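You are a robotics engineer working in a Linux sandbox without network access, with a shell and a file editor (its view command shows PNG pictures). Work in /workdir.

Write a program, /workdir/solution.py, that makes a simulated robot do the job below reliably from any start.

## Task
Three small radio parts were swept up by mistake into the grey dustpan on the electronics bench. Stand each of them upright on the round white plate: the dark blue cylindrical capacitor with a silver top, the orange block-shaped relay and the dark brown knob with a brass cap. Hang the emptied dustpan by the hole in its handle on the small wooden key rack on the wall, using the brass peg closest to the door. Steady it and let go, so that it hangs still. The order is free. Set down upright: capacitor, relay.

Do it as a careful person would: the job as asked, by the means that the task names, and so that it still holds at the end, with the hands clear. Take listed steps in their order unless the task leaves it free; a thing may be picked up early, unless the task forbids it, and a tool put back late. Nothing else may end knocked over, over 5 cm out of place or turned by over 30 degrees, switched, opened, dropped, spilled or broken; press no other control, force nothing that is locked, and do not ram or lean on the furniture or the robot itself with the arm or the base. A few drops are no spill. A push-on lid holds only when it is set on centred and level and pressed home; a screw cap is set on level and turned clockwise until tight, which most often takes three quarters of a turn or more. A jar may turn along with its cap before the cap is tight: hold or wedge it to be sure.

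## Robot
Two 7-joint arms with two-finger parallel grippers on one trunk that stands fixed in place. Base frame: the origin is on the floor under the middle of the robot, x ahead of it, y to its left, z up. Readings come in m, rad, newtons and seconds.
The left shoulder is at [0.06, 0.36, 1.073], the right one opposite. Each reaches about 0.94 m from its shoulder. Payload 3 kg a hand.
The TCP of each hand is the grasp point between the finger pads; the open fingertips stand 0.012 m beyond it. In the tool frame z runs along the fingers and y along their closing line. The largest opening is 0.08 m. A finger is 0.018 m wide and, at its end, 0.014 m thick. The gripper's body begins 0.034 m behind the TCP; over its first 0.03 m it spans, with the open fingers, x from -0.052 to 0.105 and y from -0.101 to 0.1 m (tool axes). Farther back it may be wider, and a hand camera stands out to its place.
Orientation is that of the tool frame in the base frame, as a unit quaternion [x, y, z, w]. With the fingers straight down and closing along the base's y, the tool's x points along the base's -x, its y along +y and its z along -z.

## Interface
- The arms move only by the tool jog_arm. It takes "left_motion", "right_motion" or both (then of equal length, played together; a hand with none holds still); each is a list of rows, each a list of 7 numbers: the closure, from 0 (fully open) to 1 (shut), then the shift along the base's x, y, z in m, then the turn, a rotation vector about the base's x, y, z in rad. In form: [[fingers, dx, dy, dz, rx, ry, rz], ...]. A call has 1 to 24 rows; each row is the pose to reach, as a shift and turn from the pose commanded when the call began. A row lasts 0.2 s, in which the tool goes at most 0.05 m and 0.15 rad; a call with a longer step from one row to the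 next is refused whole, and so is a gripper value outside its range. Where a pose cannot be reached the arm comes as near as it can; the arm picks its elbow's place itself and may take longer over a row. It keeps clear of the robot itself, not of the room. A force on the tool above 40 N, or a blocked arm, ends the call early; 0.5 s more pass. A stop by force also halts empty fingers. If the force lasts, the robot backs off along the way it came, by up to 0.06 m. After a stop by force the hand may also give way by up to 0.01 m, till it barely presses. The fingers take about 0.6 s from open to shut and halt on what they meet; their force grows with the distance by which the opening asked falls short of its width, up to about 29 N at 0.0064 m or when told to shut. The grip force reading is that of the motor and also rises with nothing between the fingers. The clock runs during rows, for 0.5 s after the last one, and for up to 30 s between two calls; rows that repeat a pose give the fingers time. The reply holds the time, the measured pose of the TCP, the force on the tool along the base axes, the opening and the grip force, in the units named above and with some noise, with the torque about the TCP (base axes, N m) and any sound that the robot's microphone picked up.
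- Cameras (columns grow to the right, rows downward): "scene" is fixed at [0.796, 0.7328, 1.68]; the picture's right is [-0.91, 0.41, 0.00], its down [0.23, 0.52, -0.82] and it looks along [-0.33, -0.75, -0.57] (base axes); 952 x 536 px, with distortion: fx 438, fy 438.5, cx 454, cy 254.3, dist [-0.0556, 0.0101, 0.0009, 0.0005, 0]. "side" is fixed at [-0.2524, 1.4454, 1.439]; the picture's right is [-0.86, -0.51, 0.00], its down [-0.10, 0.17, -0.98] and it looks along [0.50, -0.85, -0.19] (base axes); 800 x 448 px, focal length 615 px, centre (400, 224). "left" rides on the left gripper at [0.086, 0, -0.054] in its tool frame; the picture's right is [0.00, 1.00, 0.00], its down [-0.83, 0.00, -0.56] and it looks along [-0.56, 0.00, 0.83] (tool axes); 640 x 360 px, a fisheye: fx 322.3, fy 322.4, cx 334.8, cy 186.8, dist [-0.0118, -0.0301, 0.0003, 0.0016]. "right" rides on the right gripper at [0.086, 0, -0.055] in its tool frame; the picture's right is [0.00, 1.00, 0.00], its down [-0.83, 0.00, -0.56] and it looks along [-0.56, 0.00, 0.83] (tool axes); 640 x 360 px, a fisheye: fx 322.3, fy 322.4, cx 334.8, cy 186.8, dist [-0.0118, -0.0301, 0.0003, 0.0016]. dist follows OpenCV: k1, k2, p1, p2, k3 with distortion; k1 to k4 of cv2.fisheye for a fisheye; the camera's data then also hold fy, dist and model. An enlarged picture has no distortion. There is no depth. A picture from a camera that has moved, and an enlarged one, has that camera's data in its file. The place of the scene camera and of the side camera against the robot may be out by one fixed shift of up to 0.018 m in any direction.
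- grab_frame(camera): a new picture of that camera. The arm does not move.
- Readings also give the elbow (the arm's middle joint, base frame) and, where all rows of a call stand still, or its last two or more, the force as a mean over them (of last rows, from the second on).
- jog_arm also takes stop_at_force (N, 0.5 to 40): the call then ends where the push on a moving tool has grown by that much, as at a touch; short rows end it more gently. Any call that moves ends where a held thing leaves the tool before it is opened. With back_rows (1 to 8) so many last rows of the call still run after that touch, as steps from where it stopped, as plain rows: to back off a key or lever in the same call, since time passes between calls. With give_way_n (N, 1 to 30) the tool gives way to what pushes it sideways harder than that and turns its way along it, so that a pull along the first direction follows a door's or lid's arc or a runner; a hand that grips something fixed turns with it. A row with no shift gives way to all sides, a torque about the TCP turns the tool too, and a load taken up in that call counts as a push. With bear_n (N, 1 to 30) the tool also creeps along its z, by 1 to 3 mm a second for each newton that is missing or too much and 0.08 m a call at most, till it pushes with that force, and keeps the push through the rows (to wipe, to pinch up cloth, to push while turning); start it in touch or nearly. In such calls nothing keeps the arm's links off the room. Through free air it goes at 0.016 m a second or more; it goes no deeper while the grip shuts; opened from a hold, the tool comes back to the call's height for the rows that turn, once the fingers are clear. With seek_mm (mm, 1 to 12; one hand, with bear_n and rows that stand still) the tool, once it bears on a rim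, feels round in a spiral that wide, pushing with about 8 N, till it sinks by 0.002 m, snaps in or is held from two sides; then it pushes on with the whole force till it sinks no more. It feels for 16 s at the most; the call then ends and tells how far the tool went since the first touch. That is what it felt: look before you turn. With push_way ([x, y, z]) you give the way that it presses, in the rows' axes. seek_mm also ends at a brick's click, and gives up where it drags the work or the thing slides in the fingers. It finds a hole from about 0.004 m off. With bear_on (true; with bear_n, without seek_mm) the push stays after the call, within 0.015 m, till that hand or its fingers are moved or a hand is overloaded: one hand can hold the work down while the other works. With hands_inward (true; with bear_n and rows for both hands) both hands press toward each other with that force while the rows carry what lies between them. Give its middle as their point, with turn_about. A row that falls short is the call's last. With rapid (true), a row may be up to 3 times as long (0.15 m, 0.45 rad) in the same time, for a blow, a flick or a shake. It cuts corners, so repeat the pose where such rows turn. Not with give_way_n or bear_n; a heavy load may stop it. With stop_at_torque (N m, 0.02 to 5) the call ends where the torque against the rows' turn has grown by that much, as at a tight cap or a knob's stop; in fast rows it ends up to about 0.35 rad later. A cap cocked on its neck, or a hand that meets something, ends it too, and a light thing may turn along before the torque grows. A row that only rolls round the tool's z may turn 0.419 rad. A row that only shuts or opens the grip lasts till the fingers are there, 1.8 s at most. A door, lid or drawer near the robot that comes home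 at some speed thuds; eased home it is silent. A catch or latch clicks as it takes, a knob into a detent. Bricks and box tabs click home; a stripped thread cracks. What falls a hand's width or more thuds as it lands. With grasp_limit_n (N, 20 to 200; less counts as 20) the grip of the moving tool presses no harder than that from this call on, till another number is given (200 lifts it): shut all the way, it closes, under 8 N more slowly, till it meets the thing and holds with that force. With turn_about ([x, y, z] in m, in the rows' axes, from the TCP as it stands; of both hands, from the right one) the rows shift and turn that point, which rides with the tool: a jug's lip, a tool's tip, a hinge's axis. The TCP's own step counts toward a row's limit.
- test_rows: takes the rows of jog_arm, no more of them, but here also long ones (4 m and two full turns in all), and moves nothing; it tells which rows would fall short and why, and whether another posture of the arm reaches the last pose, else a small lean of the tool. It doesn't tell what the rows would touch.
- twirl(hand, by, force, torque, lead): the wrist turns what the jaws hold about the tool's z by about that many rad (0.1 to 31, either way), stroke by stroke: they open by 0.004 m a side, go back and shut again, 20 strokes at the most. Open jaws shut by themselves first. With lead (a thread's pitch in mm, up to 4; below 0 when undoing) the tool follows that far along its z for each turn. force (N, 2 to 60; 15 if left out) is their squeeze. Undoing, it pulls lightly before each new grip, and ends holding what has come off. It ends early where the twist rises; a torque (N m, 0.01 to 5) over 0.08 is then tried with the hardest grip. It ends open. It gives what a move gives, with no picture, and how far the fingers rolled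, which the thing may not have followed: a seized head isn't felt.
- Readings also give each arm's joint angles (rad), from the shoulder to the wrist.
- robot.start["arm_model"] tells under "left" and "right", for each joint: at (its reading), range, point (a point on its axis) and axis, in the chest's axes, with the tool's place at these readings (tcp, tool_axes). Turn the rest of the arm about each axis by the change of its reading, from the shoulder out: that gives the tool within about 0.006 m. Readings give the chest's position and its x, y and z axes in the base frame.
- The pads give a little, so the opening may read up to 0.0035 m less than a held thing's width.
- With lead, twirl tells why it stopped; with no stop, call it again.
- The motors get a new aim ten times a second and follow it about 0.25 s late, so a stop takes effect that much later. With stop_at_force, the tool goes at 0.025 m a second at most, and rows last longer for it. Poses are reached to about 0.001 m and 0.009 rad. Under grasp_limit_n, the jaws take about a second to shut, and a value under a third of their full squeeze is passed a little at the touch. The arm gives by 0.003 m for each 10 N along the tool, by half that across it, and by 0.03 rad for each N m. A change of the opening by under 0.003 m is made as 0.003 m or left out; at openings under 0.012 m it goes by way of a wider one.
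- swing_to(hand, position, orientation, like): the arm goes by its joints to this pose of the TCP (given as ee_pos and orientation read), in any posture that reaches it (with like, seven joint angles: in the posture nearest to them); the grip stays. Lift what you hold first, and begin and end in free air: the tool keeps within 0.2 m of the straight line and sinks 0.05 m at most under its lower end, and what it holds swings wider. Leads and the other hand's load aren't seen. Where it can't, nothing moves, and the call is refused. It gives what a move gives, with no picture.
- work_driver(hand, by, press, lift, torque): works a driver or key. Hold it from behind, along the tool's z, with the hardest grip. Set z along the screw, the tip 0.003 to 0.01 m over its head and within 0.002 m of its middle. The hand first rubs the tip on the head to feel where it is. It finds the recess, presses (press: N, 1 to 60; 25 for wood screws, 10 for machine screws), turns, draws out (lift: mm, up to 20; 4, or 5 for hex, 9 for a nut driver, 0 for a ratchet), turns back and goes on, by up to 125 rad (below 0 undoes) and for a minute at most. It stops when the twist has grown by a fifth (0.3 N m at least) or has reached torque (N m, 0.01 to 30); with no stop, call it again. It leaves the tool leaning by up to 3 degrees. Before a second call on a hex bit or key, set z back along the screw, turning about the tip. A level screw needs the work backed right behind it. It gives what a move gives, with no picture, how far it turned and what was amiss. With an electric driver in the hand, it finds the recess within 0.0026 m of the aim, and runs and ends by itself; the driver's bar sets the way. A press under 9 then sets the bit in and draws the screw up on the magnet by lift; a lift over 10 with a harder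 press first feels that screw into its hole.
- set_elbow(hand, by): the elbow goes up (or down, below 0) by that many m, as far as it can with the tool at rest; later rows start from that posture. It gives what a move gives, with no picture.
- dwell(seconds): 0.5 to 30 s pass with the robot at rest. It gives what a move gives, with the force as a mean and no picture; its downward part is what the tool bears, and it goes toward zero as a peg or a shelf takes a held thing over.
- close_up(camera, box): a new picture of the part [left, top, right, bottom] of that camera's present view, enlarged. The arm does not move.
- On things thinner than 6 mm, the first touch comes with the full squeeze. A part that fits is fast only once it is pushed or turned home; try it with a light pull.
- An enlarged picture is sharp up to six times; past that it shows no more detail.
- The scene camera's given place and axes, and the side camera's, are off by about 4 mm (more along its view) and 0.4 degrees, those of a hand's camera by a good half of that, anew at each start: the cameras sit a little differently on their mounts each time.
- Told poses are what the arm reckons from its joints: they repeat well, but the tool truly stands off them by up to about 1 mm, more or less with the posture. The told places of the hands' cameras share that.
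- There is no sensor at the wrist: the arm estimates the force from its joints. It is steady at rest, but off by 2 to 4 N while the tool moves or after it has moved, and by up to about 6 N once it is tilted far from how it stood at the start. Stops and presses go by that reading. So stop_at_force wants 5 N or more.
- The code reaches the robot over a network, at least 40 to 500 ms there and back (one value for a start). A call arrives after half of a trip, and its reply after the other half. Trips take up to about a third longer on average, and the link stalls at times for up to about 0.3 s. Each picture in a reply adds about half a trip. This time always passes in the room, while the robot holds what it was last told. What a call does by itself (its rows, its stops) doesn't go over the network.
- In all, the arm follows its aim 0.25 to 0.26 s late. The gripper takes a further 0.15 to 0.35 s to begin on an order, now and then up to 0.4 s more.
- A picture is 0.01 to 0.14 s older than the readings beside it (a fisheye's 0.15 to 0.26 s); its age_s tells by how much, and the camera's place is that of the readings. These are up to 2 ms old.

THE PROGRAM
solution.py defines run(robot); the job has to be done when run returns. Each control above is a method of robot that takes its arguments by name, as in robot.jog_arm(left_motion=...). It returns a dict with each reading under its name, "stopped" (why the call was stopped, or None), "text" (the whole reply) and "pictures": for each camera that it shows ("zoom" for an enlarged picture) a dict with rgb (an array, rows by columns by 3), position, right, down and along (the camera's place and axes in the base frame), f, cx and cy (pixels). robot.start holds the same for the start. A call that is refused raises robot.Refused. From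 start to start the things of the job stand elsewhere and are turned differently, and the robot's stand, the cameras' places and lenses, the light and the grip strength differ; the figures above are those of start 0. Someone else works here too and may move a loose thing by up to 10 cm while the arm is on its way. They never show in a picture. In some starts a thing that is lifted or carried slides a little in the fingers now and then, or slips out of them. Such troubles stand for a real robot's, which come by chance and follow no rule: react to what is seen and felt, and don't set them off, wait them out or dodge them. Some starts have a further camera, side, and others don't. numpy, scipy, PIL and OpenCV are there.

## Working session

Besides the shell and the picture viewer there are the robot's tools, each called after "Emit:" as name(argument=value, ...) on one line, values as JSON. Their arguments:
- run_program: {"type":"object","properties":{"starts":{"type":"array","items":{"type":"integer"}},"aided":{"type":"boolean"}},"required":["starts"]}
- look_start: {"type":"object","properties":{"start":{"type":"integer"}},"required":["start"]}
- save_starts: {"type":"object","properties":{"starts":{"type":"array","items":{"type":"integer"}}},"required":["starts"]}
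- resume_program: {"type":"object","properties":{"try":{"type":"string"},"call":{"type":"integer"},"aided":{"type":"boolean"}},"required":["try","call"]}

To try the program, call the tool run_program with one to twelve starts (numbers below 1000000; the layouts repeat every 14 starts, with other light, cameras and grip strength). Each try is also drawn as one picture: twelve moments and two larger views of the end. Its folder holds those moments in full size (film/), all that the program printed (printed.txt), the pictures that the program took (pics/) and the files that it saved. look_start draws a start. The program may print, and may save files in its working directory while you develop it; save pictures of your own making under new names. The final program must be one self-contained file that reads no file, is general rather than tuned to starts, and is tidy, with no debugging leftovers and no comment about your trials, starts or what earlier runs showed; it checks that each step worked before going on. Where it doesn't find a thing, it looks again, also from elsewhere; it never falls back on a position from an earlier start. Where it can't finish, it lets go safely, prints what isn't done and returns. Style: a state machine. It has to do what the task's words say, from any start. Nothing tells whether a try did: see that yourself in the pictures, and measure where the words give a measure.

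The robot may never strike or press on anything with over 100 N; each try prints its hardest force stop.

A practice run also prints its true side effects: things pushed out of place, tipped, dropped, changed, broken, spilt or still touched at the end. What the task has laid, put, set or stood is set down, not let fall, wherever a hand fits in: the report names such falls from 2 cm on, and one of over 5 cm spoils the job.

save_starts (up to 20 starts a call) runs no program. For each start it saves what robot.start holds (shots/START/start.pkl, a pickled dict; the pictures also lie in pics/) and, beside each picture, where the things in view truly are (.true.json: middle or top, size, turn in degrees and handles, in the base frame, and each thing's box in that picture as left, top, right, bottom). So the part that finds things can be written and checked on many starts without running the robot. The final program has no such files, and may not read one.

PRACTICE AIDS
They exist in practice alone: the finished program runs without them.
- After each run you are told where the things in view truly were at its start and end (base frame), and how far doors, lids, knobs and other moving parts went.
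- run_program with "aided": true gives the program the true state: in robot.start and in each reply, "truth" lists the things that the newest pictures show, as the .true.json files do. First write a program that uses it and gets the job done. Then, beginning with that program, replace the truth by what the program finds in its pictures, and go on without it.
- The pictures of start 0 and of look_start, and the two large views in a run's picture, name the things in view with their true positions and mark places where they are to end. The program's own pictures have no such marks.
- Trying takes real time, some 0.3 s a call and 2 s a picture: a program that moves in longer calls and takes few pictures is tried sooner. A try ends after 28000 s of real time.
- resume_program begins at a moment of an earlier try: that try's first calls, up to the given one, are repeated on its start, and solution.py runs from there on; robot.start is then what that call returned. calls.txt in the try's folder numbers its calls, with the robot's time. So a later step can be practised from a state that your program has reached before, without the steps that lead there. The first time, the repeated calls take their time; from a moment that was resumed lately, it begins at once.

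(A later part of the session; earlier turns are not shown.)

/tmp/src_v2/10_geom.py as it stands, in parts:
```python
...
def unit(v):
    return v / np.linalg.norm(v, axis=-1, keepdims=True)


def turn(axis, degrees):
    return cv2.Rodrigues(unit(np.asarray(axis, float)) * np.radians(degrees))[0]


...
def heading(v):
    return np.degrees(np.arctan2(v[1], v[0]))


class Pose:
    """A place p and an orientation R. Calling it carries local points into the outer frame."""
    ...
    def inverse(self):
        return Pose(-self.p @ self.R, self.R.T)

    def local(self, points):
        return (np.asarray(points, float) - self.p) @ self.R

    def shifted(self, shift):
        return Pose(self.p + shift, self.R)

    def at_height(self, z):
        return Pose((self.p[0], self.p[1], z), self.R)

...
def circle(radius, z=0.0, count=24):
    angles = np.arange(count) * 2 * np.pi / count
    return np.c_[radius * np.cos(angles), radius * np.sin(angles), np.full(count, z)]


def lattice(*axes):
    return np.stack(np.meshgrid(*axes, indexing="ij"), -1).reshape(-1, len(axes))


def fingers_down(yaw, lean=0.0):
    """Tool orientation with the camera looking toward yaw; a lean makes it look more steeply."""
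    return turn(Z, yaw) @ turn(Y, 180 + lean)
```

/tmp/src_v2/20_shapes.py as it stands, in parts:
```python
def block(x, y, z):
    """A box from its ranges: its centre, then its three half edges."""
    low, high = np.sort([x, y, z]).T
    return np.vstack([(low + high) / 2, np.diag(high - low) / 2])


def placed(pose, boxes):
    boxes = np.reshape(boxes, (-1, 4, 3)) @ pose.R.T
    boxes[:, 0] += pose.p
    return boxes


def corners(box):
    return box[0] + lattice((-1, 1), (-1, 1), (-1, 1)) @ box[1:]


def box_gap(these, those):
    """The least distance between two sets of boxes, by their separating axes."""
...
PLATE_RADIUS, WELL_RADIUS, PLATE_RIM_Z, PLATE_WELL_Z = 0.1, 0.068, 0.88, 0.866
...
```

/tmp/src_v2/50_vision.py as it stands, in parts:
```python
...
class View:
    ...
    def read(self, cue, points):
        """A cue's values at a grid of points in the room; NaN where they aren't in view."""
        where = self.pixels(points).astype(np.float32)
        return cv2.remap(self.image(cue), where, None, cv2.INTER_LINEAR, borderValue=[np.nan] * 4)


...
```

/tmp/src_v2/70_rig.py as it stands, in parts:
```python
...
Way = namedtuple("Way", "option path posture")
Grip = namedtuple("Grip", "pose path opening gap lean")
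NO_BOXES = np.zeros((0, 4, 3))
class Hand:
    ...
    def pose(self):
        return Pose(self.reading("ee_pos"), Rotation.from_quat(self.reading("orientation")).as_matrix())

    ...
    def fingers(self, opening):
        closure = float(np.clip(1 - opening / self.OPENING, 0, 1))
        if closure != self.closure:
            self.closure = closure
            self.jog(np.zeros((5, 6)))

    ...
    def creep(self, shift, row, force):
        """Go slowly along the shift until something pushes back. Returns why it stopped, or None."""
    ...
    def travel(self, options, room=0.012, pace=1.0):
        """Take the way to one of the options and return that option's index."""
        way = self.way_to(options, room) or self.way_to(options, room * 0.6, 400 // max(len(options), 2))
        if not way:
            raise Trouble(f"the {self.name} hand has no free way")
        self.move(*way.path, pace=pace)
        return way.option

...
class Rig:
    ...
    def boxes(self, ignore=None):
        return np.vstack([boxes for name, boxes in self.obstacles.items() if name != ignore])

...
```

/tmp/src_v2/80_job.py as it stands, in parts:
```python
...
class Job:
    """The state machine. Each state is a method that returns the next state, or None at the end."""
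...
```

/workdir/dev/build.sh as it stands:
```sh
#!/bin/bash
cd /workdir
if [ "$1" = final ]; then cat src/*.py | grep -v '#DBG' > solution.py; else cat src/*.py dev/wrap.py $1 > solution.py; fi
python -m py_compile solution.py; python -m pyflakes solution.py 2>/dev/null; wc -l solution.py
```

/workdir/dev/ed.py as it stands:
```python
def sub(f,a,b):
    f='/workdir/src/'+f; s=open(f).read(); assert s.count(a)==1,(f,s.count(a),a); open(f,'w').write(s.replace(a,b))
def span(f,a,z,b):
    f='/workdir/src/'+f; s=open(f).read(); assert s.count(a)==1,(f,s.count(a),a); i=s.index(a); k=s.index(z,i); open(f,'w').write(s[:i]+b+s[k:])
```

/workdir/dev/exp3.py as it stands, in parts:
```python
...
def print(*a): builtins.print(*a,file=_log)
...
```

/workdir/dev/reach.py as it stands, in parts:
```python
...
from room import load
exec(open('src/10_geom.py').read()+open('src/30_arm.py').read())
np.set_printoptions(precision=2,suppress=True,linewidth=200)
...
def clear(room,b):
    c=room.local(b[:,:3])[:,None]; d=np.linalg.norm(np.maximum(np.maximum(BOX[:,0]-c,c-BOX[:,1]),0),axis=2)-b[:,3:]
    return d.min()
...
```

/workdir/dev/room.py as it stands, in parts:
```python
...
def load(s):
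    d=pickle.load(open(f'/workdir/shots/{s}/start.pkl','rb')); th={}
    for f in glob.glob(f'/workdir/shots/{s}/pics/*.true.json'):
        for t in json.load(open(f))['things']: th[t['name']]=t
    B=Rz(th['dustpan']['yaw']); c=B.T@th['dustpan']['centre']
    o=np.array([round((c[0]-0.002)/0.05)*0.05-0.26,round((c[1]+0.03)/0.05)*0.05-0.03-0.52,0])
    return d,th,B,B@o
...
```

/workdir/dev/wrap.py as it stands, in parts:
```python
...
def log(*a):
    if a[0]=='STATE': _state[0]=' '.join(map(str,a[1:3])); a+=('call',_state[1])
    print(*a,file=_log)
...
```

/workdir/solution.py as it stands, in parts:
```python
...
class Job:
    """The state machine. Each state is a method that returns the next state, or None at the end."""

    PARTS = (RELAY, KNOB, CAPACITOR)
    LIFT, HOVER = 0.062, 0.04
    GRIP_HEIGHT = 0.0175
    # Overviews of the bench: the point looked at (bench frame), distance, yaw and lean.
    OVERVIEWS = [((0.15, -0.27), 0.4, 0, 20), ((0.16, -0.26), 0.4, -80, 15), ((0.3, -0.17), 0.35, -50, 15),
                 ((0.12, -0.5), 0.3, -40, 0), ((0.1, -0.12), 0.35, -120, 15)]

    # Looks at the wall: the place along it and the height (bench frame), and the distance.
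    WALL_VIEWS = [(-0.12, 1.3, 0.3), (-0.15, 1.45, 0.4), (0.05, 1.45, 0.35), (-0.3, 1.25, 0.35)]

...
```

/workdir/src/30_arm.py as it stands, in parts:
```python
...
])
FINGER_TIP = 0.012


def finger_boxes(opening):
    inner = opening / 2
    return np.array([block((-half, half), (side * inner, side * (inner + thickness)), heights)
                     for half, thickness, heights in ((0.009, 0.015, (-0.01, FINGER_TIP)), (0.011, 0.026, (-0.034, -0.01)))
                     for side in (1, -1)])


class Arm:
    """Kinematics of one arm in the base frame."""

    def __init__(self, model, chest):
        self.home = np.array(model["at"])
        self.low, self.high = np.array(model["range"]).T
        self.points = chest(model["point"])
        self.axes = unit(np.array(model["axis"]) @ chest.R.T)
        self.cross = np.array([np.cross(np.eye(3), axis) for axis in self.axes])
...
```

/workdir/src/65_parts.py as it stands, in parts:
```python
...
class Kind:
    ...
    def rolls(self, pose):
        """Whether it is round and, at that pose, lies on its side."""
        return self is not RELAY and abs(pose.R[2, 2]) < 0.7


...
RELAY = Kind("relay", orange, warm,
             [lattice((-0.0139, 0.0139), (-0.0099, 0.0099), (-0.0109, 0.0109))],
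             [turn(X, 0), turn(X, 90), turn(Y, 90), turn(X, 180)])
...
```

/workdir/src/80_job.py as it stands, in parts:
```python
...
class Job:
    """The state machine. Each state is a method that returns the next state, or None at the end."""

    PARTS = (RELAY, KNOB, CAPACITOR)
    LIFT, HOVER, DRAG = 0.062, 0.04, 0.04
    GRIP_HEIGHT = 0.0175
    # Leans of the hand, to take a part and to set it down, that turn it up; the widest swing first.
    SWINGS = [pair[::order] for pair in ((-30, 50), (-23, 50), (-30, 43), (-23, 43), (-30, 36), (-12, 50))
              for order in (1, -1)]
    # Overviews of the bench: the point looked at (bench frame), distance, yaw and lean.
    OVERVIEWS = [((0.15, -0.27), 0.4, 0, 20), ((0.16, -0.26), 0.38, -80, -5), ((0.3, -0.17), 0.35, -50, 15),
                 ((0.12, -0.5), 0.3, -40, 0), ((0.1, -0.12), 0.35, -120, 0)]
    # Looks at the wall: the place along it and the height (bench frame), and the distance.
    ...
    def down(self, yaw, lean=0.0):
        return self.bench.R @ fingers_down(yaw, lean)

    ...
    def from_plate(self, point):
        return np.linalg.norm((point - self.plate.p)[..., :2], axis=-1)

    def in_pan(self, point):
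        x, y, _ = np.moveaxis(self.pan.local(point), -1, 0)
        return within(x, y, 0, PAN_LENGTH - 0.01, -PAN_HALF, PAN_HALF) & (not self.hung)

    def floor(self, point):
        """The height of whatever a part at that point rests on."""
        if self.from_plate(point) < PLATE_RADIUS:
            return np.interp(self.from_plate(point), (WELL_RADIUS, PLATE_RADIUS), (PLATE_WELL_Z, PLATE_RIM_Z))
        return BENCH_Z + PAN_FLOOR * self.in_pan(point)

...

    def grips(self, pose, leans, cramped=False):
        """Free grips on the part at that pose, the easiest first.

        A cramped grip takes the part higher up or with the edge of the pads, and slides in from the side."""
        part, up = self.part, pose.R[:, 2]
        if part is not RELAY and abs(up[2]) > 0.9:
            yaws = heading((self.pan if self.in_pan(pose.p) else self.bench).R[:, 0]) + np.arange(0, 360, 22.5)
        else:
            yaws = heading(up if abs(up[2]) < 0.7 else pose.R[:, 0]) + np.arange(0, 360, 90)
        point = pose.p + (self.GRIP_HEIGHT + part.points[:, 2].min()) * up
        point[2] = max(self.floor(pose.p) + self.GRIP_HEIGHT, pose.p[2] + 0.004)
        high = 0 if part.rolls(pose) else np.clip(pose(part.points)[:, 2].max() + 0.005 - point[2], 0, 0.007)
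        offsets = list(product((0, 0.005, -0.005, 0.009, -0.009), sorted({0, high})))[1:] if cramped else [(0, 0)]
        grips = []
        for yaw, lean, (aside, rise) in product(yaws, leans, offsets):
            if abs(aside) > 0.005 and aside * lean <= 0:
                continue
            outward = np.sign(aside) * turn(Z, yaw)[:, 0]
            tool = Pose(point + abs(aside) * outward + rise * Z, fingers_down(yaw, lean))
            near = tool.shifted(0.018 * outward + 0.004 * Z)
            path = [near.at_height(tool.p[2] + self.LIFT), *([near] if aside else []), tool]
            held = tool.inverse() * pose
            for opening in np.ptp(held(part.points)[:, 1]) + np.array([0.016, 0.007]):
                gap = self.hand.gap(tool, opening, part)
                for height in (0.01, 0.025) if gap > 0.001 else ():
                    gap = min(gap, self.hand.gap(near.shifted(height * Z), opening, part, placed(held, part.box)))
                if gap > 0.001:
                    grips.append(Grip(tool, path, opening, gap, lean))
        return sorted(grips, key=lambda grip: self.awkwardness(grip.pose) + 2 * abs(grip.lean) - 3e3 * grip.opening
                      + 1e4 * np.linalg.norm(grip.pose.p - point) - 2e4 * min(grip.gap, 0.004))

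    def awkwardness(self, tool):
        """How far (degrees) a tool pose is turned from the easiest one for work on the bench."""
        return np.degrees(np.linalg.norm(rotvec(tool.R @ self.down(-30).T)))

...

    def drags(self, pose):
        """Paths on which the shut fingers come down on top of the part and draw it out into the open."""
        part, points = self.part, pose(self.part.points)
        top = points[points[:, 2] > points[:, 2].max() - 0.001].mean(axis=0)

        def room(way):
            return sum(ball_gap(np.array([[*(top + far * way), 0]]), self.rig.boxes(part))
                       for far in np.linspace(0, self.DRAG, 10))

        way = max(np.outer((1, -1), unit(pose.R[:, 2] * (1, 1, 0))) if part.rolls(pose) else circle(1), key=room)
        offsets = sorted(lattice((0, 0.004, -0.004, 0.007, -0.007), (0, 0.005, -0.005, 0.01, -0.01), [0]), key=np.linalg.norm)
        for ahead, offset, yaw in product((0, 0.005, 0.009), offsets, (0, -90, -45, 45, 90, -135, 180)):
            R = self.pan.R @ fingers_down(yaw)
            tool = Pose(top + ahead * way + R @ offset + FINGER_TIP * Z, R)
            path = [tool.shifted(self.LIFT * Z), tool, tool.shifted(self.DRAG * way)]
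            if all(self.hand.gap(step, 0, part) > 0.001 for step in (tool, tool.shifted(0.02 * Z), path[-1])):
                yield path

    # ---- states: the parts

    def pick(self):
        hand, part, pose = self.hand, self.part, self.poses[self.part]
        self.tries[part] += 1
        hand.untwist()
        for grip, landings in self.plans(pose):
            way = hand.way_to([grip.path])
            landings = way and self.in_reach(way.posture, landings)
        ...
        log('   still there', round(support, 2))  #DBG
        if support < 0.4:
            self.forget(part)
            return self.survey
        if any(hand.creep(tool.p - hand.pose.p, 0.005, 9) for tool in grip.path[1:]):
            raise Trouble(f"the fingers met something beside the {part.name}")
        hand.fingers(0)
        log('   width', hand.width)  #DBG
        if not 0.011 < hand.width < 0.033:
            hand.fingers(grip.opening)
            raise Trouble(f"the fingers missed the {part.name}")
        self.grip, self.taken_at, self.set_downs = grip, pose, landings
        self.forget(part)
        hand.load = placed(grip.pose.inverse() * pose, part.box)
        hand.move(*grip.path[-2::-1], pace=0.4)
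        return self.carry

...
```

```bash
cd /workdir/dev && python - <<'E'
from ed import *
J='80_job.py'
span(J,'''    def grips(self, pose, leans, cramped=False):''','''    def awkwardness''','''    def grips(self, pose, leans, cramped=False):
        """Free grips on the part at that pose, the easiest first.

        A cramped grip takes the part askew, higher up or with the edge of the pads, sliding in from the side."""
        part, up = self.part, pose.R[:, 2]
        if part is not RELAY and abs(up[2]) > 0.9:
            ground = self.pan if self.in_pan(pose.p) else self.bench
            yaws, skews = heading(ground.R[:, 0]) + np.arange(0, 360, 22.5), [0]
        else:
            yaws, skews = heading(up if abs(up[2]) < 0.7 else pose.R[:, 0]) + np.arange(0, 360, 90), (0, 22, -22)
        point = pose.p + (self.GRIP_HEIGHT + part.points[:, 2].min()) * up
        point[2] = max(self.floor(pose.p) + self.GRIP_HEIGHT, pose.p[2] + 0.004)
        high = np.clip(pose(part.points)[:, 2].max() + 0.005 - point[2], 0, 0.007)
        plain, *others = product(skews, (0, 0.005, -0.005, 0.009, -0.009), (0, high))
        grips = []
        for yaw, lean, (skew, aside, rise) in product(yaws, leans, others if cramped else [plain]):
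            outward = np.sign(aside) * turn(Z, yaw + skew)[:, 0]
            tool = Pose(point + abs(aside) * outward + rise * Z, fingers_down(yaw + skew, lean))
            on_flanks = part.rolls(pose) and abs(tool.R[:, 1] @ up) < 0.7
            if (abs(aside) > 0.005 and aside * lean <= 0) or (rise and on_flanks):
                continue
            near = tool.shifted(0.018 * outward + 0.004 * Z)
            path = [near.at_height(tool.p[2] + self.LIFT), *([near] if aside else []), tool]
            held = tool.inverse() * pose
            cost = self.awkwardness(tool) + 2 * abs(lean) + 5 * abs(skew) + 1e4 * np.hypot(aside, rise)
            for opening in 2 * np.abs(held(part.points)[:, 1]).max() + np.array([0.016, 0.007]):
                gap = self.hand.gap(tool, opening, part)
                for height in (0.01, 0.025) if gap > 0.001 else ():
                    gap = min(gap, self.hand.gap(near.shifted(height * Z), opening, part, placed(held, part.box)))
                if gap > 0.001:
                    grips.append(Grip(tool, path, opening, lean, cost - 3e3 * opening - 2e4 * min(gap, 0.004)))
        return sorted(grips, key=lambda grip: grip.cost)

''')
sub(J,'''            on_flanks = ''','''            tool = tool * Pose(tool.local(pose.p)[1] * Y)
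            on_flanks = ''')
sub(J,'2 * np.abs(held(part.points)[:, 1]).max()','np.ptp(held(part.points)[:, 1])')
sub('70_rig.py','"pose path opening gap lean"','"pose path opening lean cost"')
span(J,'''    def drags(self, pose):''','''    # ---- states: the parts''','''    def slides(self, pose):
        """Free shifts along the ground after which the part can be gripped, the roomiest first."""
        part = self.part
        walls = np.array([box for box in self.rig.boxes(part) if corners(box)[:, 2].max() > pose.p[2]])
        ways = np.outer((1, -1), unit(pose.R[:, 2] * (1, 1, 0))) if part.rolls(pose) else circle(1)

        def room(shift):
            return box_gap(placed(pose.shifted(shift), part.box), walls)

        for far in (0.04, 0.025, 0.06):
            for shift in sorted(far * ways, key=room, reverse=True):
                free = min(map(room, np.linspace(0, shift, 8))) > min(0, room(0)) - 0.004
                if free and self.grips(pose.shifted(shift), [0]):
                    yield shift

    def drags(self, pose):
        """Paths on which the shut fingers come down on top of the part and slide it into the open."""
        points = pose(self.part.points)
        top = points[points[:, 2] > points[:, 2].max() - 0.001].mean(axis=0)
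        offsets = sorted(lattice(np.linspace(-0.007, 0.007, 5), np.linspace(-0.01, 0.01, 5), [0]), key=np.linalg.norm)
        for shift in islice(self.slides(pose), 4):
            for ahead, offset, yaw in product((0, 0.005, 0.009), offsets, (0, -90, -45, 45, 90, -135, 180)):
                R = self.down(yaw) if self.hung else self.pan.R @ fingers_down(yaw)
                tool = Pose(top + ahead * unit(shift) + R @ offset + FINGER_TIP * Z, R)
                if all(self.hand.gap(tool.shifted(step), 0, self.part) > 0.001 for step in (0, 0.02 * Z, shift)):
                    yield [tool.shifted(self.LIFT * Z), tool, tool.shifted(shift)]

''')
sub(J,'LIFT, HOVER, DRAG = 0.062, 0.04, 0.04','LIFT, HOVER = 0.062, 0.04')
sub(J,'0.011 < hand.width < 0.033','0.011 < hand.width < 0.036')
span('30_arm.py','''def finger_boxes''','''class Arm''','''def finger_boxes(opening):
    inner = opening / 2
    return np.array([block((-half, half), (side * inner, side * (inner + thickness)), heights)
                     for half, thickness, heights in FINGER_STEPS for side in (1, -1)])


''')
sub('30_arm.py','FINGER_TIP = 0.012\n','''FINGER_TIP = 0.012
# A finger from its tip up: half its width, its thickness, and the range along the tool.
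FINGER_STEPS = [(0.009, 0.014, (-0.006, FINGER_TIP)), (0.011, 0.02, (-0.016, -0.006)), (0.011, 0.027, (-0.034, -0.016))]
''')
E
export OMP_NUM_THREADS=1; timeout 570 python t13.py 0
```

```text
(2, 0.017, -0.06, 0, 0) #0 lean 20>20 p3 at [ 0.13 -0.46] tilt 0 1s
(2, 0.021, -0.107, 0, 0) #0 lean 20>20 p3 at [ 0.13 -0.47] tilt 0 1s
(2, 0.013, -0.109, 0, 0) drag [52. 30.] off [15. 14.] 3s | #0 lean 0>0 p2 at [ 0.13 -0.47] tilt 0 0s
(2, 0.03, -0.137, 0, 0) #38 lean 20>20 p3 at [ 0.13 -0.46] tilt 0 1s
(2, 0.02, 0, 0, 0) #0 lean 20>20 p3 at [ 0.13 -0.46] tilt 0 1s
(1, 0.02, -0.1, 0, 0) drag [28. 28.] off [ 7. 14.] 1s | #0 lean 0>0 p2 at [ 0.13 -0.47] tilt 0 0s
(1, 0.1, 0, 1, 0) #0 lean 0>0 p2 at [ 0.37 -0.19] tilt 110 2s | #0 lean -30>50 p2 at [ 0.26 -0.19] tilt 30 0s | #0 lean 0>0 p2 at [ 0.13 -0.44] tilt 0 1s
(1, 0.1, 0, 2, 0) #0 lean -30>50 p2 at [ 0.26 -0.19] tilt 100 0s | #4 lean 43>30 p2 at [ 0.26 -0.19] tilt 37 2s | #0 lean -30>50 p2 at [ 0.26 -0.13] tilt 30 1s | #0 lean 0>0 p2 at [ 0.13 -0.46] tilt 0 1s
(2, 0.1, 0, 2, 0) #0 lean -30>50 p2 at [ 0.26 -0.19] tilt 100 0s | #4 lean 43>30 p2 at [ 0.26 -0.22] tilt 17 2s | #0 lean 0>0 p2 at [ 0.13 -0.47] tilt 0 1s
(0, 0.1, 0, 2, 30) #0 lean -30>50 p2 at [ 0.26 -0.19] tilt 10 0s | #0 lean 0>0 p2 at [ 0.13 -0.47] tilt 0 1s
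(0, 0.1, -0.06, 1, 90) #0 lean 0>0 p2 at [ 0.37 -0.13] tilt 90 2s | #0 lean -30>50 p2 at [ 0.26 -0.19] tilt 10 0s | #0 lean 0>0 p2 at [ 0.13 -0.44] tilt 0 1s
(0, 0.03, -0.06, 1, 40) #0 lean 20>20 p3 at [ 0.43 -0.13] tilt 90 2s | #0 lean -30>50 p2 at [ 0.26 -0.19] tilt 10 0s | #0 lean 0>0 p2 at [ 0.13 -0.44] tilt 0 1s
(0, 0.06, -0.1, 1, 180) #0 lean -20>20 p3 at [ 0.43 -0.19] tilt 90 2s | #0 lean -30>50 p2 at [ 0.26 -0.19] tilt 10 0s | #0 lean 0>0 p2 at [ 0.13 -0.46] tilt 0 0s
(0, -0.01, -0.24, 1, 50) #0 lean 0>0 p3 at [ 0.26 -0.16] tilt 90 6s | #0 lean -30>50 p2 at [ 0.26 -0.19] tilt 10 1s | #0 lean 0>0 p2 at [ 0.13 -0.47] tilt 0 0s
(0, 0.05, -0.15, 1, 130) drag [ 18. -18.] off [-2.  2.] 1s | #5 lean 0>0 p3 at [ 0.37 -0.13] tilt 90 2s | #0 lean -30>50 p2 at [ 0.26 -0.19] tilt 10 0s | #0 lean 0>0 p2 at [ 0.13 -0.44] tilt 0 1s
(2, 0.1, -0.06, 1, 90) #0 lean 0>0 p2 at [ 0.37 -0.13] tilt 90 2s | #0 lean -30>50 p2 at [ 0.26 -0.19] tilt 10 0s | #0 lean 0>0 p2 at [ 0.13 -0.47] tilt 0 1s
(2, 0.03, -0.06, 1, 40) #0 lean 20>20 p3 at [ 0.43 -0.13] tilt 90 2s | #0 lean -30>50 p2 at [ 0.26 -0.19] tilt 10 0s | #0 lean 0>0 p2 at [ 0.13 -0.47] tilt 0 1s
(2, 0.06, -0.1, 1, 180) #0 lean -12>50 p2 at [ 0.26 -0.19] tilt 28 0s | #0 lean 0>0 p2 at [ 0.13 -0.47] tilt 0 1s
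(2, -0.01, -0.24, 1, 50) #0 lean 0>0 p3 at [ 0.26 -0.19] tilt 90 8s | #0 lean 43>30 p2 at [ 0.26 -0.22] tilt 17 0s | #0 lean 0>0 p2 at [ 0.13 -0.47] tilt 0 1s
(2, 0.05, -0.15, 1, 130) drag [-19. -16.] off [-0. -0.] 1s | #4 lean 20>20 p2 at [ 0.26 -0.19] tilt 90 2s | #0 lean 50>30 p2 at [ 0.26 -0.22] tilt 10 0s | #0 lean 0>0 p2 at [ 0.13 -0.47] tilt 0 1s
(2, 0.016, -0.089, 1, -90) drag [60.  0.] off [12.  0.] 1s | #0 lean 0>0 p2 at [ 0.37 -0.19] tilt 90 2s | #0 lean -30>50 p2 at [ 0.26 -0.19] tilt 10 0s | #0 lean 0>0 p2 at [ 0.13 -0.47] tilt 0 1s
(2, 0.016, -0.108, 1, -90) FAIL no drag
(2, 0.013, -0.07, 1, 0) FAIL no drag
```

```bash
cd /workdir && cat > dev/drops.py <<'E'

_carry=Job.carry
def _drop(job):
    if not hasattr(job,'todo'):
        rg=np.random.default_rng(int(abs(job.rig.robot.start['left_ee_pos'][0])*1e4)+_SEED)
        job.todo={p:list(_FIXED.get(p.name,[]))+[(rg.uniform(0.0,0.12),rg.uniform(-0.24,0),0.075,rg.uniform(-60,30),rg.choice([0,40,45])) for _ in range(_COUNT)] for p in job.PARTS}
    h=job.hand
    if job.from_plate(job.set_downs[0].p)<PLATE_RADIUS and job.todo[job.part]:
        x,y,z,yaw,lean=job.todo[job.part].pop(0); log('DROP',job.part.name,np.round([x,y,z,yaw,lean],3))
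        job.tries.clear()
        h.travel([[Pose(job.pan((x,y,max(z,0.08))),job.pan.R@fingers_down(yaw+d,lean))] for d in (0,30,-30,60,-60,90)],room=0.004)
        if z<0.07: h.creep((z-0.08)*Z,0.004,6)
        h.fingers(0.04); h.load=NO_BOXES; return job.back_off
    return _carry(job)
_drop.__name__='carry'; Job.carry=_drop
Job.find_peg=lambda job: None
E
(echo "_SEED=0; _COUNT=2; _FIXED={'capacitor':[(0.028,-0.1,0.045,-90,0)]}"; cat dev/drops.py) > /tmp/x.py; dev/build.sh /tmp/x.py
```

```text
1606 solution.py
```

Emit:
run_program(starts=[0,3,26,27], aided=true)

```text
start 0: the program ran to its end; ended at 1571 s after 608 calls; force stops 0; side effects: relay tipped; relay was dropped, not set down; radioknob was dropped, not set down; capacitor was let fall 4 cm into its place; relay was let fall 6 cm into its place; spare knob was let fall 5 cm into its place; picture: runs/014_start0/film.png
truly, at the start (base frame, m): capacitor middle [0.516, 0.262, 0.876], turned 135.0 degrees; side plate middle [0.668, 0.025, 0.87], turned 37.0 degrees; relay middle [0.6, 0.345, 0.876], turned 135.0 degrees; spare knob middle [0.544, 0.318, 0.872], turned 135.0 degrees; dustpan middle [0.518, 0.263, 0.892], turned 45.0 degrees; right key peg top [0.675, -0.264, 1.333], turned -135.0 degrees
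truly, at the end (base frame, m): capacitor middle [0.575, 0.179, 0.876], turned 114.0 degrees; side plate middle [0.668, 0.025, 0.87], turned 37.0 degrees; relay middle [0.644, 0.169, 0.87], turned 172.0 degrees; spare knob middle [0.665, 0.08, 0.874], turned 118.0 degrees; dustpan middle [0.518, 0.263, 0.892], turned 45.0 degrees; right key peg top [0.675, -0.264, 1.333], turned -135.0 degrees; supply switch middle [0.763, 0.276, 0.893], turned to -0.0 degrees (shut 0.0, open 50.0); test fan rotor middle [0.826, 0.234, 1.041], turned to -0.0 degrees (shut 0.0, open 360.0); supply voltage dial middle [0.815, 0.323, 0.915], turned to 0.0 degrees (shut 0.0, open 120.0)
truly, parts that move: test fan rotor turns from 0 (shut) to 360 (open) degrees: -0 at the start, -0 to -0 on the way, -0 at the end; supply switch turns from 0 (shut) to 50 (open) degrees: -0 at the start, -0 to -0 on the way, -0 at the end; supply voltage dial turns from 0 (shut) to 120 (open) degrees: 0 at the start, 0 to 0 on the way, 0 at the end; oscilloscope switch turns from 0 (shut) to 50 (open) degrees: -0 at the start, -0 to -0 on the way, -0 at the end; oscilloscope gain dial turns from 0 (shut) to 120 (open) degrees: 0 at the start, 0 to 0 on the way, 0 at the end; oscilloscope source dial turns from 0 (shut) to 90 (open) degrees: 0 at the start, 0 to 0 on the way, 0 at the end
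drag: there is no way to get at the relay
drag: there is no way to get at the relay
drag: there is no way to get at the relay
drag: there is no way to get at the relay
inspect: the relay isn't where it seemed to be
inspect: the relay isn't where it seemed to be
inspect: the relay isn't where it seemed to be
carry: the left hand has no free way
inspect: the relay isn't where it seemed to be
inspect: the relay isn't where it seemed to be
drag: there is no way to get at the relay
inspect: the relay isn't where it seemed to be
drag: there is no way to get at the relay
inspect: the relay isn't where it seemed to be
drag: there is no way to get at the relay
drag: there is no way to get at the relay
drag: there is no way to get at the relay
drag: there is no way to get at the relay
drag: there is no way to get at the relay
drag: there is no way to get at the relay
drag: there is no way to get at the relay
Not done: the relay doesn't stand on the plate; the capacitor doesn't stand on the plate; the dustpan doesn't hang on its peg

start 3: the program ran to its end; ended at 3557 s after 1322 calls; force stops 1, the hardest at 40 N; side effects: radioknob tipped; radioknob on the floor; radioknob was dropped, not set down; capacitor was let fall 2 cm into its place; picture: runs/014_start3/film.png
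truly, at the start (base frame, m): capacitor middle [0.551, 0.297, 0.876], turned 135.0 degrees; side plate middle [0.735, 0.034, 0.87], turned 133.0 degrees; relay middle [0.635, 0.381, 0.876], turned 135.0 degrees; spare knob middle [0.58, 0.354, 0.872], turned 135.0 degrees; dustpan middle [0.553, 0.299, 0.892], turned 45.0 degrees; right key peg top [0.71, -0.229, 1.333], turned -135.0 degrees
truly, at the end (base frame, m): capacitor middle [0.602, 0.236, 0.876], turned -161.0 degrees; side plate middle [0.735, 0.034, 0.87], turned 133.0 degrees; relay middle [0.582, 0.404, 0.875], turned 137.0 degrees; spare knob middle [0.453, 0.191, 0.01], turned 68.0 degrees; dustpan middle [0.549, 0.293, 0.892], turned 43.0 degrees; right key peg top [0.71, -0.229, 1.333], turned -135.0 degrees; supply switch middle [0.798, 0.312, 0.893], turned to -0.0 degrees (shut 0.0, open 50.0)
truly, parts that move: test fan rotor turns from 0 (shut) to 360 (open) degrees: -0 at the start, -0 to -0 on the way, -0 at the end; supply switch turns from 0 (shut) to 50 (open) degrees: -0 at the start, -0 to -0 on the way, -0 at the end; supply voltage dial turns from 0 (shut) to 120 (open) degrees: 0 at the start, 0 to 0 on the way, 0 at the end; oscilloscope switch turns from 0 (shut) to 50 (open) degrees: -0 at the start, -0 to -0 on the way, -0 at the end; oscilloscope gain dial turns from 0 (shut) to 120 (open) degrees: 0 at the start, 0 to 0 on the way, 0 at the end; oscilloscope source dial turns from 0 (shut) to 90 (open) degrees: 0 at the start, 0 to 0 on the way, 0 at the end; electronics bench right cable door turns from 0 (shut) to 100 (open) degrees: 0 at the start, 0 to 0 on the way, 0 at the end
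inspect: the relay isn't where it seemed to be
inspect: the knob isn't where it seemed to be
inspect: the knob isn't where it seemed to be
inspect: the knob isn't where it seemed to be
inspect: the knob isn't where it seemed to be
pick: the left hand was stopped: stopped in row 7 (left hand): the held thing left the tool; the commanded pose is now the measured one
inspect: the knob isn't where it seemed to be
inspect: the knob isn't where it seemed to be
inspect: the knob isn't where it seemed to be
pick: the left hand was stopped: stopped in row 8 (left hand): the held thing left the tool; the commanded pose is now the measured one
carry: the left hand was stopped: stopped in row 7 (left hand): the held thing left the tool; the commanded pose is now the measured one
pick: the left hand was stopped: stopped in row 6 (left hand): the held thing left the tool; the commanded pose is now the measured one
carry: the left hand was stopped: stopped in row 13 (left hand): the held thing left the tool; the commanded pose is now the measured one
pick: the left hand was stopped: stopped in row 5 (left hand): the held thing left the tool; the commanded pose is now the measured one
inspect: the knob isn't where it seemed to be
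inspect: the knob isn't where it seemed to be
inspect: the knob isn't where it seemed to be
inspect: the knob isn't where it seemed to be
inspect: the knob isn't where it seemed to be
inspect: the knob isn't where it seemed to be
inspect: the knob isn't where it seemed to be
inspect: the knob isn't where it seemed to be
Not done: the relay doesn't stand on the plate; the knob doesn't stand on the plate; the capacitor doesn't stand on the plate; the dustpan doesn't hang on its peg

start 26: the program ran to its end; ended at 1560 s after 628 calls; force stops 0; side effects: capacitor tipped; relay was let fall 4 cm into its place; picture: runs/014_start26/film.png
truly, at the start (base frame, m): capacitor middle [0.445, 0.332, 0.876], turned 135.0 degrees; side plate middle [0.598, 0.134, 0.87], turned -40.0 degrees; relay middle [0.529, 0.416, 0.876], turned 135.0 degrees; spare knob middle [0.474, 0.389, 0.872], turned 135.0 degrees; dustpan middle [0.447, 0.334, 0.892], turned 45.0 degrees; right key peg top [0.604, -0.194, 1.333], turned -135.0 degrees
truly, at the end (base frame, m): capacitor middle [0.501, 0.242, 0.873], turned -30.0 degrees; side plate middle [0.598, 0.134, 0.87], turned -40.0 degrees; relay middle [0.586, 0.185, 0.877], turned 26.0 degrees; spare knob middle [0.56, 0.124, 0.874], turned -125.0 degrees; dustpan middle [0.441, 0.327, 0.892], turned 45.0 degrees; right key peg top [0.604, -0.194, 1.333], turned -135.0 degrees; supply switch middle [0.692, 0.347, 0.893], turned to -0.0 degrees (shut 0.0, open 50.0); test fan rotor middle [0.756, 0.305, 1.041], turned to -0.0 degrees (shut 0.0, open 360.0); supply voltage dial middle [0.745, 0.394, 0.915], turned to 0.0 degrees (shut 0.0, open 120.0)
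truly, parts that move: test fan rotor turns from 0 (shut) to 360 (open) degrees: -0 at the start, -0 to -0 on the way, -0 at the end; supply switch turns from 0 (shut) to 50 (open) degrees: -0 at the start, -0 to -0 on the way, -0 at the end; supply voltage dial turns from 0 (shut) to 120 (open) degrees: 0 at the start, 0 to 0 on the way, 0 at the end; oscilloscope switch turns from 0 (shut) to 50 (open) degrees: -0 at the start, -0 to -0 on the way, -0 at the end; oscilloscope gain dial turns from 0 (shut) to 120 (open) degrees: 0 at the start, 0 to 0 on the way, 0 at the end; oscilloscope source dial turns from 0 (shut) to 90 (open) degrees: 0 at the start, 0 to 0 on the way, 0 at the end
pick: the left hand was stopped: stopped in row 7 (left hand): the held thing left the tool; the commanded pose is now the measured one
inspect: the relay isn't where it seemed to be
pick: the fingers missed the capacitor
Not done: the capacitor doesn't stand on the plate; the dustpan doesn't hang on its peg

start 27: the program ran to its end; ended at 1471 s after 606 calls; force stops 0; side effects: radioknob tipped; radioknob was dropped, not set down; capacitor was let fall 2 cm into its place; spare knob was let fall 5 cm into its place; picture: runs/014_start27/film.png
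truly, at the start (base frame, m): capacitor middle [0.516, 0.332, 0.876], turned 135.0 degrees; side plate middle [0.675, 0.129, 0.87], turned 130.0 degrees; relay middle [0.6, 0.416, 0.876], turned 135.0 degrees; spare knob middle [0.544, 0.389, 0.872], turned 135.0 degrees; dustpan middle [0.518, 0.334, 0.892], turned 45.0 degrees; right key peg top [0.675, -0.194, 1.333], turned -135.0 degrees
truly, at the end (base frame, m): capacitor middle [0.572, 0.262, 0.876], turned 45.0 degrees; side plate middle [0.675, 0.129, 0.87], turned 130.0 degrees; relay middle [0.638, 0.151, 0.877], turned 165.0 degrees; spare knob middle [0.525, 0.276, 0.874], turned -87.0 degrees; dustpan middle [0.515, 0.329, 0.892], turned 43.0 degrees; right key peg top [0.675, -0.194, 1.333], turned -135.0 degrees; supply switch middle [0.763, 0.347, 0.893], turned to -0.0 degrees (shut 0.0, open 50.0); test fan rotor middle [0.826, 0.305, 1.041], turned to -0.0 degrees (shut 0.0, open 360.0); supply voltage dial middle [0.815, 0.394, 0.915], turned to 0.0 degrees (shut 0.0, open 120.0)
truly, parts that move: test fan rotor turns from 0 (shut) to 360 (open) degrees: -0 at the start, -0 to -0 on the way, -0 at the end; supply switch turns from 0 (shut) to 50 (open) degrees: -0 at the start, -0 to -0 on the way, -0 at the end; supply voltage dial turns from 0 (shut) to 120 (open) degrees: 0 at the start, 0 to 0 on the way, 0 at the end; oscilloscope switch turns from 0 (shut) to 50 (open) degrees: -0 at the start, -0 to -0 on the way, -0 at the end; oscilloscope gain dial turns from 0 (shut) to 120 (open) degrees: 0 at the start, 0 to 0 on the way, 0 at the end; oscilloscope source dial turns from 0 (shut) to 90 (open) degrees: 0 at the start, 0 to 0 on the way, 0 at the end
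carry: the left hand was stopped: stopped in row 4 (left hand): the held thing left the tool; the commanded pose is now the measured one
pick: the left hand was stopped: stopped in row 5 (left hand): the held thing left the tool; the commanded pose is now the measured one
pick: the left hand was stopped: stopped in row 5 (left hand): the held thing left the tool; the commanded pose is now the measured one
carry: the left hand has no free way
drag: there is no way to get at the knob
inspect: the knob isn't where it seemed to be
drag: there is no way to get at the knob
drag: there is no way to get at the knob
drag: there is no way to get at the knob
drag: there is no way to get at the knob
drag: there is no way to get at the knob
drag: there is no way to get at the knob
drag: there is no way to get at the knob
drag: there is no way to get at the knob
drag: there is no way to get at the knob
drag: there is no way to get at the knob
Not done: the knob doesn't stand on the plate; the capacitor doesn't stand on the plate; the dustpan doesn't hang on its peg
```

```bash
cd /workdir && cat > dev/story.py <<'E'
import sys,re,numpy as np
# compact story of a run: positions in the pan frame (mm)
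r=sys.argv[1]; L=open('/workdir/runs/'+r.replace('_','_start')+'/log.txt').read().split('\n')
import pickle; P=pickle.load(open('/workdir/runs/'+r.replace('_','_start')+'/out.pkl','rb')); T=next(p['truth'] for p in P if 'dustpan' in p['truth'])['dustpan']
a=np.radians(T['yaw']); B=np.array([[np.cos(a),-np.sin(a)],[np.sin(a),np.cos(a)]]); o=np.array(T['centre'][:2])-0.043*B[:,0]
num=lambda s:[float(x) for x in re.findall(r'-?\d+\.?\d*(?:e-?\d+)?',s)]
loc=lambda v:'(%.0f,%.0f,%.0f)'%(*((np.array(v[:2])-o)@B*1e3),(v[2]-0.86)*1e3)
out=[];pic=0;mv={}
def flush():
    for k,v in mv.items(): out.append(v)
    mv.clear()
for l in L:
    s=l.strip()
    if s.startswith('pic '): pic=int(s[4:])
    elif s.startswith('moved'): v=num(s); n=s.split('[')[0].split()[-1][:3]; mv[n]=f'{n}>{loc(v)}t{v[4]:.0f}'
    elif s.startswith('read'): flush(); v=num(s.split(']',1)[1]); out.append(f"#{pic}:{s.split()[1][:3]}{loc(v)}t{v[3]:.0f},{v[4]},{v[5]}")
    elif s.startswith('grip'): flush(); v=num(s.replace('float64','')); out.append(f'\n  GRIP y{v[0]:.0f} o{v[1]*1e3:.0f} l{v[2]:.0f} p{v[4]:.0f}')
    elif s.startswith('width'): out.append('w%.0f'%(num(s)[0]*1e3))
    elif s.startswith('touch'): flush(); out.append('touch%.0f'%num(s)[2])
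    elif s.startswith(('press','dragged')): flush(); out.append(re.sub(r' +',' ',s))
    elif s.startswith('DROP'): mv.clear(); out.append('\n'+re.sub(r' +',' ',s))
    elif s.startswith('TROUBLE'): flush(); out.append(f'!#{pic} '+s[-22:] if 'left the tool' not in s else '!SLIP')
    elif s.startswith('STOP') and 'as muc' not in s and 'left the tool' not in s: out.append(s)
flush(); print(' '.join(out))
E
for s in 0 26 27; do echo "=== $s"; python dev/story.py 014_$s | cut -c1-620; done
```

```text
=== 0
#7:rel(160,-1,14)t9,0.75,0.38 
  GRIP y-1 o46 l0 p2 w28 
DROP relay [ 0.033 -0.174 0.075 -16.005 0. ] rel>(66,-148,10)t90 #11:rel(80,-172,14)t90,0.2,0.23 #12:rel(60,-154,11)t0,0.33,0.19 #13:rel(70,-148,10)t89,0.36,0.05 #14:rel(66,-149,10)t90,0.64,0.06 !#14 ay to get at the relay #17:rel(68,-204,10)t90,0.33,0.1 #18:rel(58,-159,14)t90,0.28,0.01 #19:rel(66,-149,10)t90,0.58,0.06 #20:rel(66,-149,10)t90,0.59,0.09 !#20 ay to get at the relay #23:rel(72,-203,10)t90,0.3,0.18 #24:rel(59,-158,14)t90,0.29,0.01 #25:rel(66,-149,10)t90,0.6,0.1 #26:rel(66,-149,10)t90,0.59,0.14 !#26 ay to get at the relay #29:rel(68,-202,10)t90,0.32,0.09 #30:rel(60,-154,11)t0,0.31,0.01 #31:rel(66,-149,
  GRIP y-23 o41 l0 p2 w16 
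DROP knob [ 0.078 -0.184 0.075 20.553 40. ] !#56 t hand has no free way 
DROP knob [ 0.047 -0.211 0.075 -38.669 0. ] kno>(19,-232,14)t0 !#59  where it seemed to be #64:kno(20,-233,14)t0,0.93,0.25 press [ 0.027 -0.322 0.9 ] [ 1.3 -0.9 0.8] dragged [-0.173 -0.222 0.2 ] [ 1. 0.6 -0.1] #69:kno(18,-235,14)t0,0.95,0.27 #70:cap(41,-1,16)t0,0.91,0.71 
  GRIP y0 o35 l0 p2 cap>(65,-88,16)t0 #76:cap(65,-88,16)t0,0.95,0.76 
  GRIP y-68 o35 l0 p2 w19 
DROP capacitor [ 0.028 -0.1 0.045 -90. 0. ] cap>(25,-100,16)t0 #82:cap(24,-101,16)t0,0.73,0.43 press [ 1.282 0.249 -0.3 ] [ 1.2 -0.9 1.5] dragged [0.482 0.149 0. ] [ 1.2 -0.2 -0.4] #87:cap(25,-100,16)t0,0.77,0.43 press [ 1.009 0.527 -0.2 ] [ 0.8 -0.1 0.3] dragged [-0.091 0.327 -0.2 ] [ 1.5 -0.2 0. ] #92:cap(25,-100,16)t0,0.79,0.45 press [0.701 0.564 0.1 ] [ 2.4 -1.1 1.2] dragged [-0.399 -0.136 -0.2 ] [ 0.4 -1.1 -0.7] #97:cap(24,-100,16)t0,0.75,0.49 press [ 0.244 -0.271 -0.2 ] [ 1.4 -1.1 1.1] dragged [-0.456 -0.171 0.2 ] [ 1.2 -2. 0.9] #102:cap(24,-100,16)t0,0.75,0.42 press [ 0.204 0.265 -0.1 ] [ 1. -0.4 0.4] drag
=== 26
#7:rel(160,-1,14)t0,0.76,0.45 
  GRIP y-2 o44 l0 p2 w28 rel>(167,-4,17)t81 !SLIP rel>(163,-34,16)t81 #11:rel(164,-36,14)t180,0.69,0.06 #12:rel(162,-35,13)t90,0.48,0.35 #13:rel(162,-35,13)t90,0.49,0.31 #14:rel(162,-34,13)t90,0.42,0.17 !#14  where it seemed to be #17:rel(163,-33,17)t90,0.78,0.34 
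  GRIP y-100 o36 l-30 p2 w22 cap>(36,1,16)t0 rel>(143,-3,20)t90 kno>(96,21,12)t0 dus>(37,1,32)t0 touch8 rel>(146,-2,18)t90 #19:rel(147,-4,17)t90,0.68,0.32 
  GRIP y-88 o27 l-23 p2 w20 dus>(35,1,32)t0 rel>(142,-3,19)t17 touch-0 rel>(141,-2,15)t0 #21:rel(143,-4,14)t0,0.85,0.5 
  GRIP y1 o36 l0 p2 w20 
DROP relay [ 0.042 -0.199 0.075 -49.214 0. ] rel>(36,-204,17)t0 #25:rel(37,-203,17)t0,0.91,0.21 #26:kno(95,20,11)t0,0.96,0.25 
  GRIP y-23 o41 l0 p2 w16 
DROP knob [ 0.112 -0.103 0.075 -33.136 45. ] kno>(97,-93,12)t180 #30:kno(99,-94,11)t180,0.98,0.27 
  GRIP y-113 o32 l-30 p2 w25 kno>(135,-1,17)t100 touch1 kno>(134,0,15)t112 #32:kno(134,-1,14)t110,0.63,0.16 #33:kno(133,-1,14)t110,0.67,0.17 #34:kno(132,0,14)t110,0.62,0.18 #35:kno(134,-1,14)t110,0.54,0.12 
  GRIP y4 o42 l-12 p2 w16 kno>(135,-1,19)t50 touch-0 kno>(141,-4,12)t0 #37:kno(142,-4,11)t0,0.99,0.21 
  GRIP y-23 o41 l0 p2 w16 
DROP knob [ 0.03 -0.119 0.075 -47.125 40. ] kno>(10,-102,11)t0 #41:kno(11,-101,11)t0,0.83,0.1 #42:kno(10,-102,11)t0,0.81,0.3 press [0.377 0.237 0.7 ] [0.4 1.1 1.2] dragged [ 0.177 0.337 -0.2 ] [ 0.7 -0.4 -0.2] #45:kno(10,-102,11)t0,0.82,0.12 #46:kno(10,-102,11)t0,0.79,0.3 press [0.762 0.325 0.5 ] [0.5 0.8 1.1] dragged [ 0.062 -0.175 0.2 ] [ 2.1 -0.7 -0.3] #49:kno(11,-101,11)t0,0.82,0.1 #50:kno(10,-102,11)t0,0.76,0.27 press [0.672 0.186 0.4 ] [-0.9 0. 0.6] dragged [0.072 0.586 0.2 ] [ 0. 0. -0.7] #53:kno(11,-100,11)t0,0.84,0.14 #54:kno(10,-100,11)t0,0.77,0.26 press [ 0.29 -0.084 0.3 ] [ 1.8 -0.3 -1.1] dragged [0.0
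  GRIP y-23 o35 l0 p2 w0 cap>(102,-17,17)t0 !#81 s missed the capacitor #84:cap(105,-18,16)t0,0.96,0.75 
  GRIP y-23 o35 l0 p2 w20 
DROP capacitor [ 0.028 -0.1 0.045 -90. 0. ] cap>(7,-107,13)t90 kno>(31,-87,11)t0 #88:kno(32,-86,11)t0,0.92,0.23 press [-0.236 0.246 0.7 ] [2.4 0.5 0.7] kno>(40,-76,11)t0 dragged [-0.736 -0.154 0.7 ] [ 1. -1.1 -0.7] #91:kno(41,-77,11)t0,0.94,0.24 
  GRIP y44 o33 l0 p3 w16 kno>(-26,-228,14)t0 touch3 #94:kno(-25,-228,14)t0,0.94,0.25 #95:cap(7,-107,13)t90,0.81,0.01 #96:cap(7,-107,13)t90,0.74,0.07 #97:cap(7,-100,13)t90,0.21,0.01 #98:cap(7,-107,13)t90,0.47,0.25 press [ 0.678 -0.183 0.016] [ 1.4 0.8 -0.1] dragged [ 0.235 0.256 -0.084] [ 0.1 -0.5 -1.4] #101:cap(7,-98,13)t90,0.45,0.1 #102:cap(7,-107,13)t90,0.76,0.11 #103:cap(8,-100,13)t90,0.2,0.0 #104:cap(7,-107,13)t90,0.47,0.25 press [-0.508 -0.029 0.016] [0.8 0.5 0.5] dragged [ 0.021 -0.322 0.216] [-0.1 -0.6 0.7] #107:cap(7,-98,13)t90,0.45,0.1 #108:cap(7,-107,13)t90,0.76,0.12 #109:cap(8,-100,13)t90,0.18,0.02 #11
=== 27
#7:rel(160,-2,14)t0,0.74,0.33 
  GRIP y-1 o44 l0 p2 w28 
DROP relay [ 0.042 -0.087 0.075 28.451 45. ] rel>(32,-97,14)t0 #11:rel(33,-98,14)t0,0.78,0.31 press [0.544 0.045 0.2 ] [-0.4 -2.5 2. ] rel>(37,-93,14)t0 dragged [0.544 0.845 0. ] [ 0.3 -3.2 0.2] #14:rel(37,-95,14)t0,0.79,0.35 press [0.837 0.411 0.4 ] [ 0.9 -1.3 2.1] rel>(42,-87,14)t0 dragged [0.337 0.211 0.5 ] [-0.6 -1.4 2.5] #17:rel(42,-87,14)t4,0.74,0.29 press [-0.052 0.094 -0.752] [ 0.4 -0.1 1.5] rel>(48,-81,14)t0 dragged [ 0.148 0.394 -0.252] [ 1.8 -1.6 3.4] #20:rel(49,-82,14)t0,0.77,0.37 press [-0.273 0.598 0.1 ] [ 0.4 -1.6 2.5] rel>(56,-76,14)t0 dragged [0.474 0.561 0. ] [-0.5 -0.3 1.9] #23:rel(56,-77,14)t0
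  GRIP y-31 o27 l0 p2 w19 
DROP relay [ 0.114 -0.037 0.075 -53.61 45. ] rel>(85,-41,15)t0 #27:rel(86,-42,14)t0,0.81,0.53 
  GRIP y-14 o36 l0 p2 w19 rel>(82,-46,15)t0 !SLIP #31:rel(82,-47,14)t0,0.78,0.52 
  GRIP y-14 o36 l0 p2 rel>(151,-12,15)t0 #35:rel(152,-14,14)t0,0.88,0.53 
  GRIP y-20 o36 l0 p2 w20 !SLIP #39:rel(152,-14,14)t0,0.89,0.55 
  GRIP y-19 o36 l0 p2 w20 !SLIP #43:rel(150,-14,14)t0,0.86,0.5 
  GRIP y-18 o36 l0 p2 w19 rel>(-2,-214,19)t3 touch5 #46:rel(-2,-214,17)t0,0.81,0.33 #47:kno(101,18,11)t0,0.97,0.22 
  GRIP y-23 o41 l0 p2 w16 
DROP knob [ 0.107 -0.119 0.075 20.747 0. ] !#48 t hand has no free way 
DROP knob [ 0.046 -0.016 0.075 -30.036 45. ] kno>(26,-55,14)t111 #51:kno(25,-56,14)t110,0.88,0.36 press [0.567 0.023 0.429] [ 1. -1.7 1.7] dragged [-0.247 -0.025 0.429] [-0.2 -2.1 1.1] #54:kno(25,-54,14)t110,0.85,0.33 press [0.071 0.171 0.329] [ 0.3 -0.9 3.6] dragged [-0.279 0.417 0.329] [ 0.3 -1.1 2.9] #57:kno(23,-54,14)t110,0.88,0.36 press [0.486 0.337 0.529] [ 1. -2.9 4.8] dragged [0.104 0.403 0.129] [-0.4 -2.9 2. ] #60:kno(21,-53,14)t110,0.85,0.38 press [-0.165 -0.402 0.529] [-0.6 -1.3 6.3] dragged [-0.338 -0.275 0.529] [ 0.3 -2.5 2.6] #63:kno(19,-52,14)t110,0.89,0.46 press [0.54 0.156 0.529] [ 2.8 -1.9 3. ] 
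  GRIP y0 o35 l0 p2 w19 
DROP capacitor [ 0.028 -0.1 0.045 -90. 0. ] cap>(22,-100,16)t0 kno>(7,-46,14)t111 dus>(37,-1,32)t0 #91:kno(7,-46,14)t109,0.78,0.25 !#91 way to get at the knob #94:kno(7,-46,14)t110,0.74,0.18 #95:kno(6,-47,14)t110,0.8,0.24 !#95 way to get at the knob #98:kno(7,-46,14)t110,0.76,0.26 !#98 way to get at the knob #101:kno(7,-46,14)t110,0.75,0.24 !#101 way to get at the knob #104:kno(6,-47,14)t110,0.75,0.21 !#104 way to get at the knob #107:kno(7,-46,14)t110,0.78,0.29 !#107 way to get at the knob #110:kno(7,-46,14)t110,0.74,0.22 !#110 way to get at the knob #113:kno(6,-47,14)t110,0.75,0.22 !#113 way to get at the knob 
```

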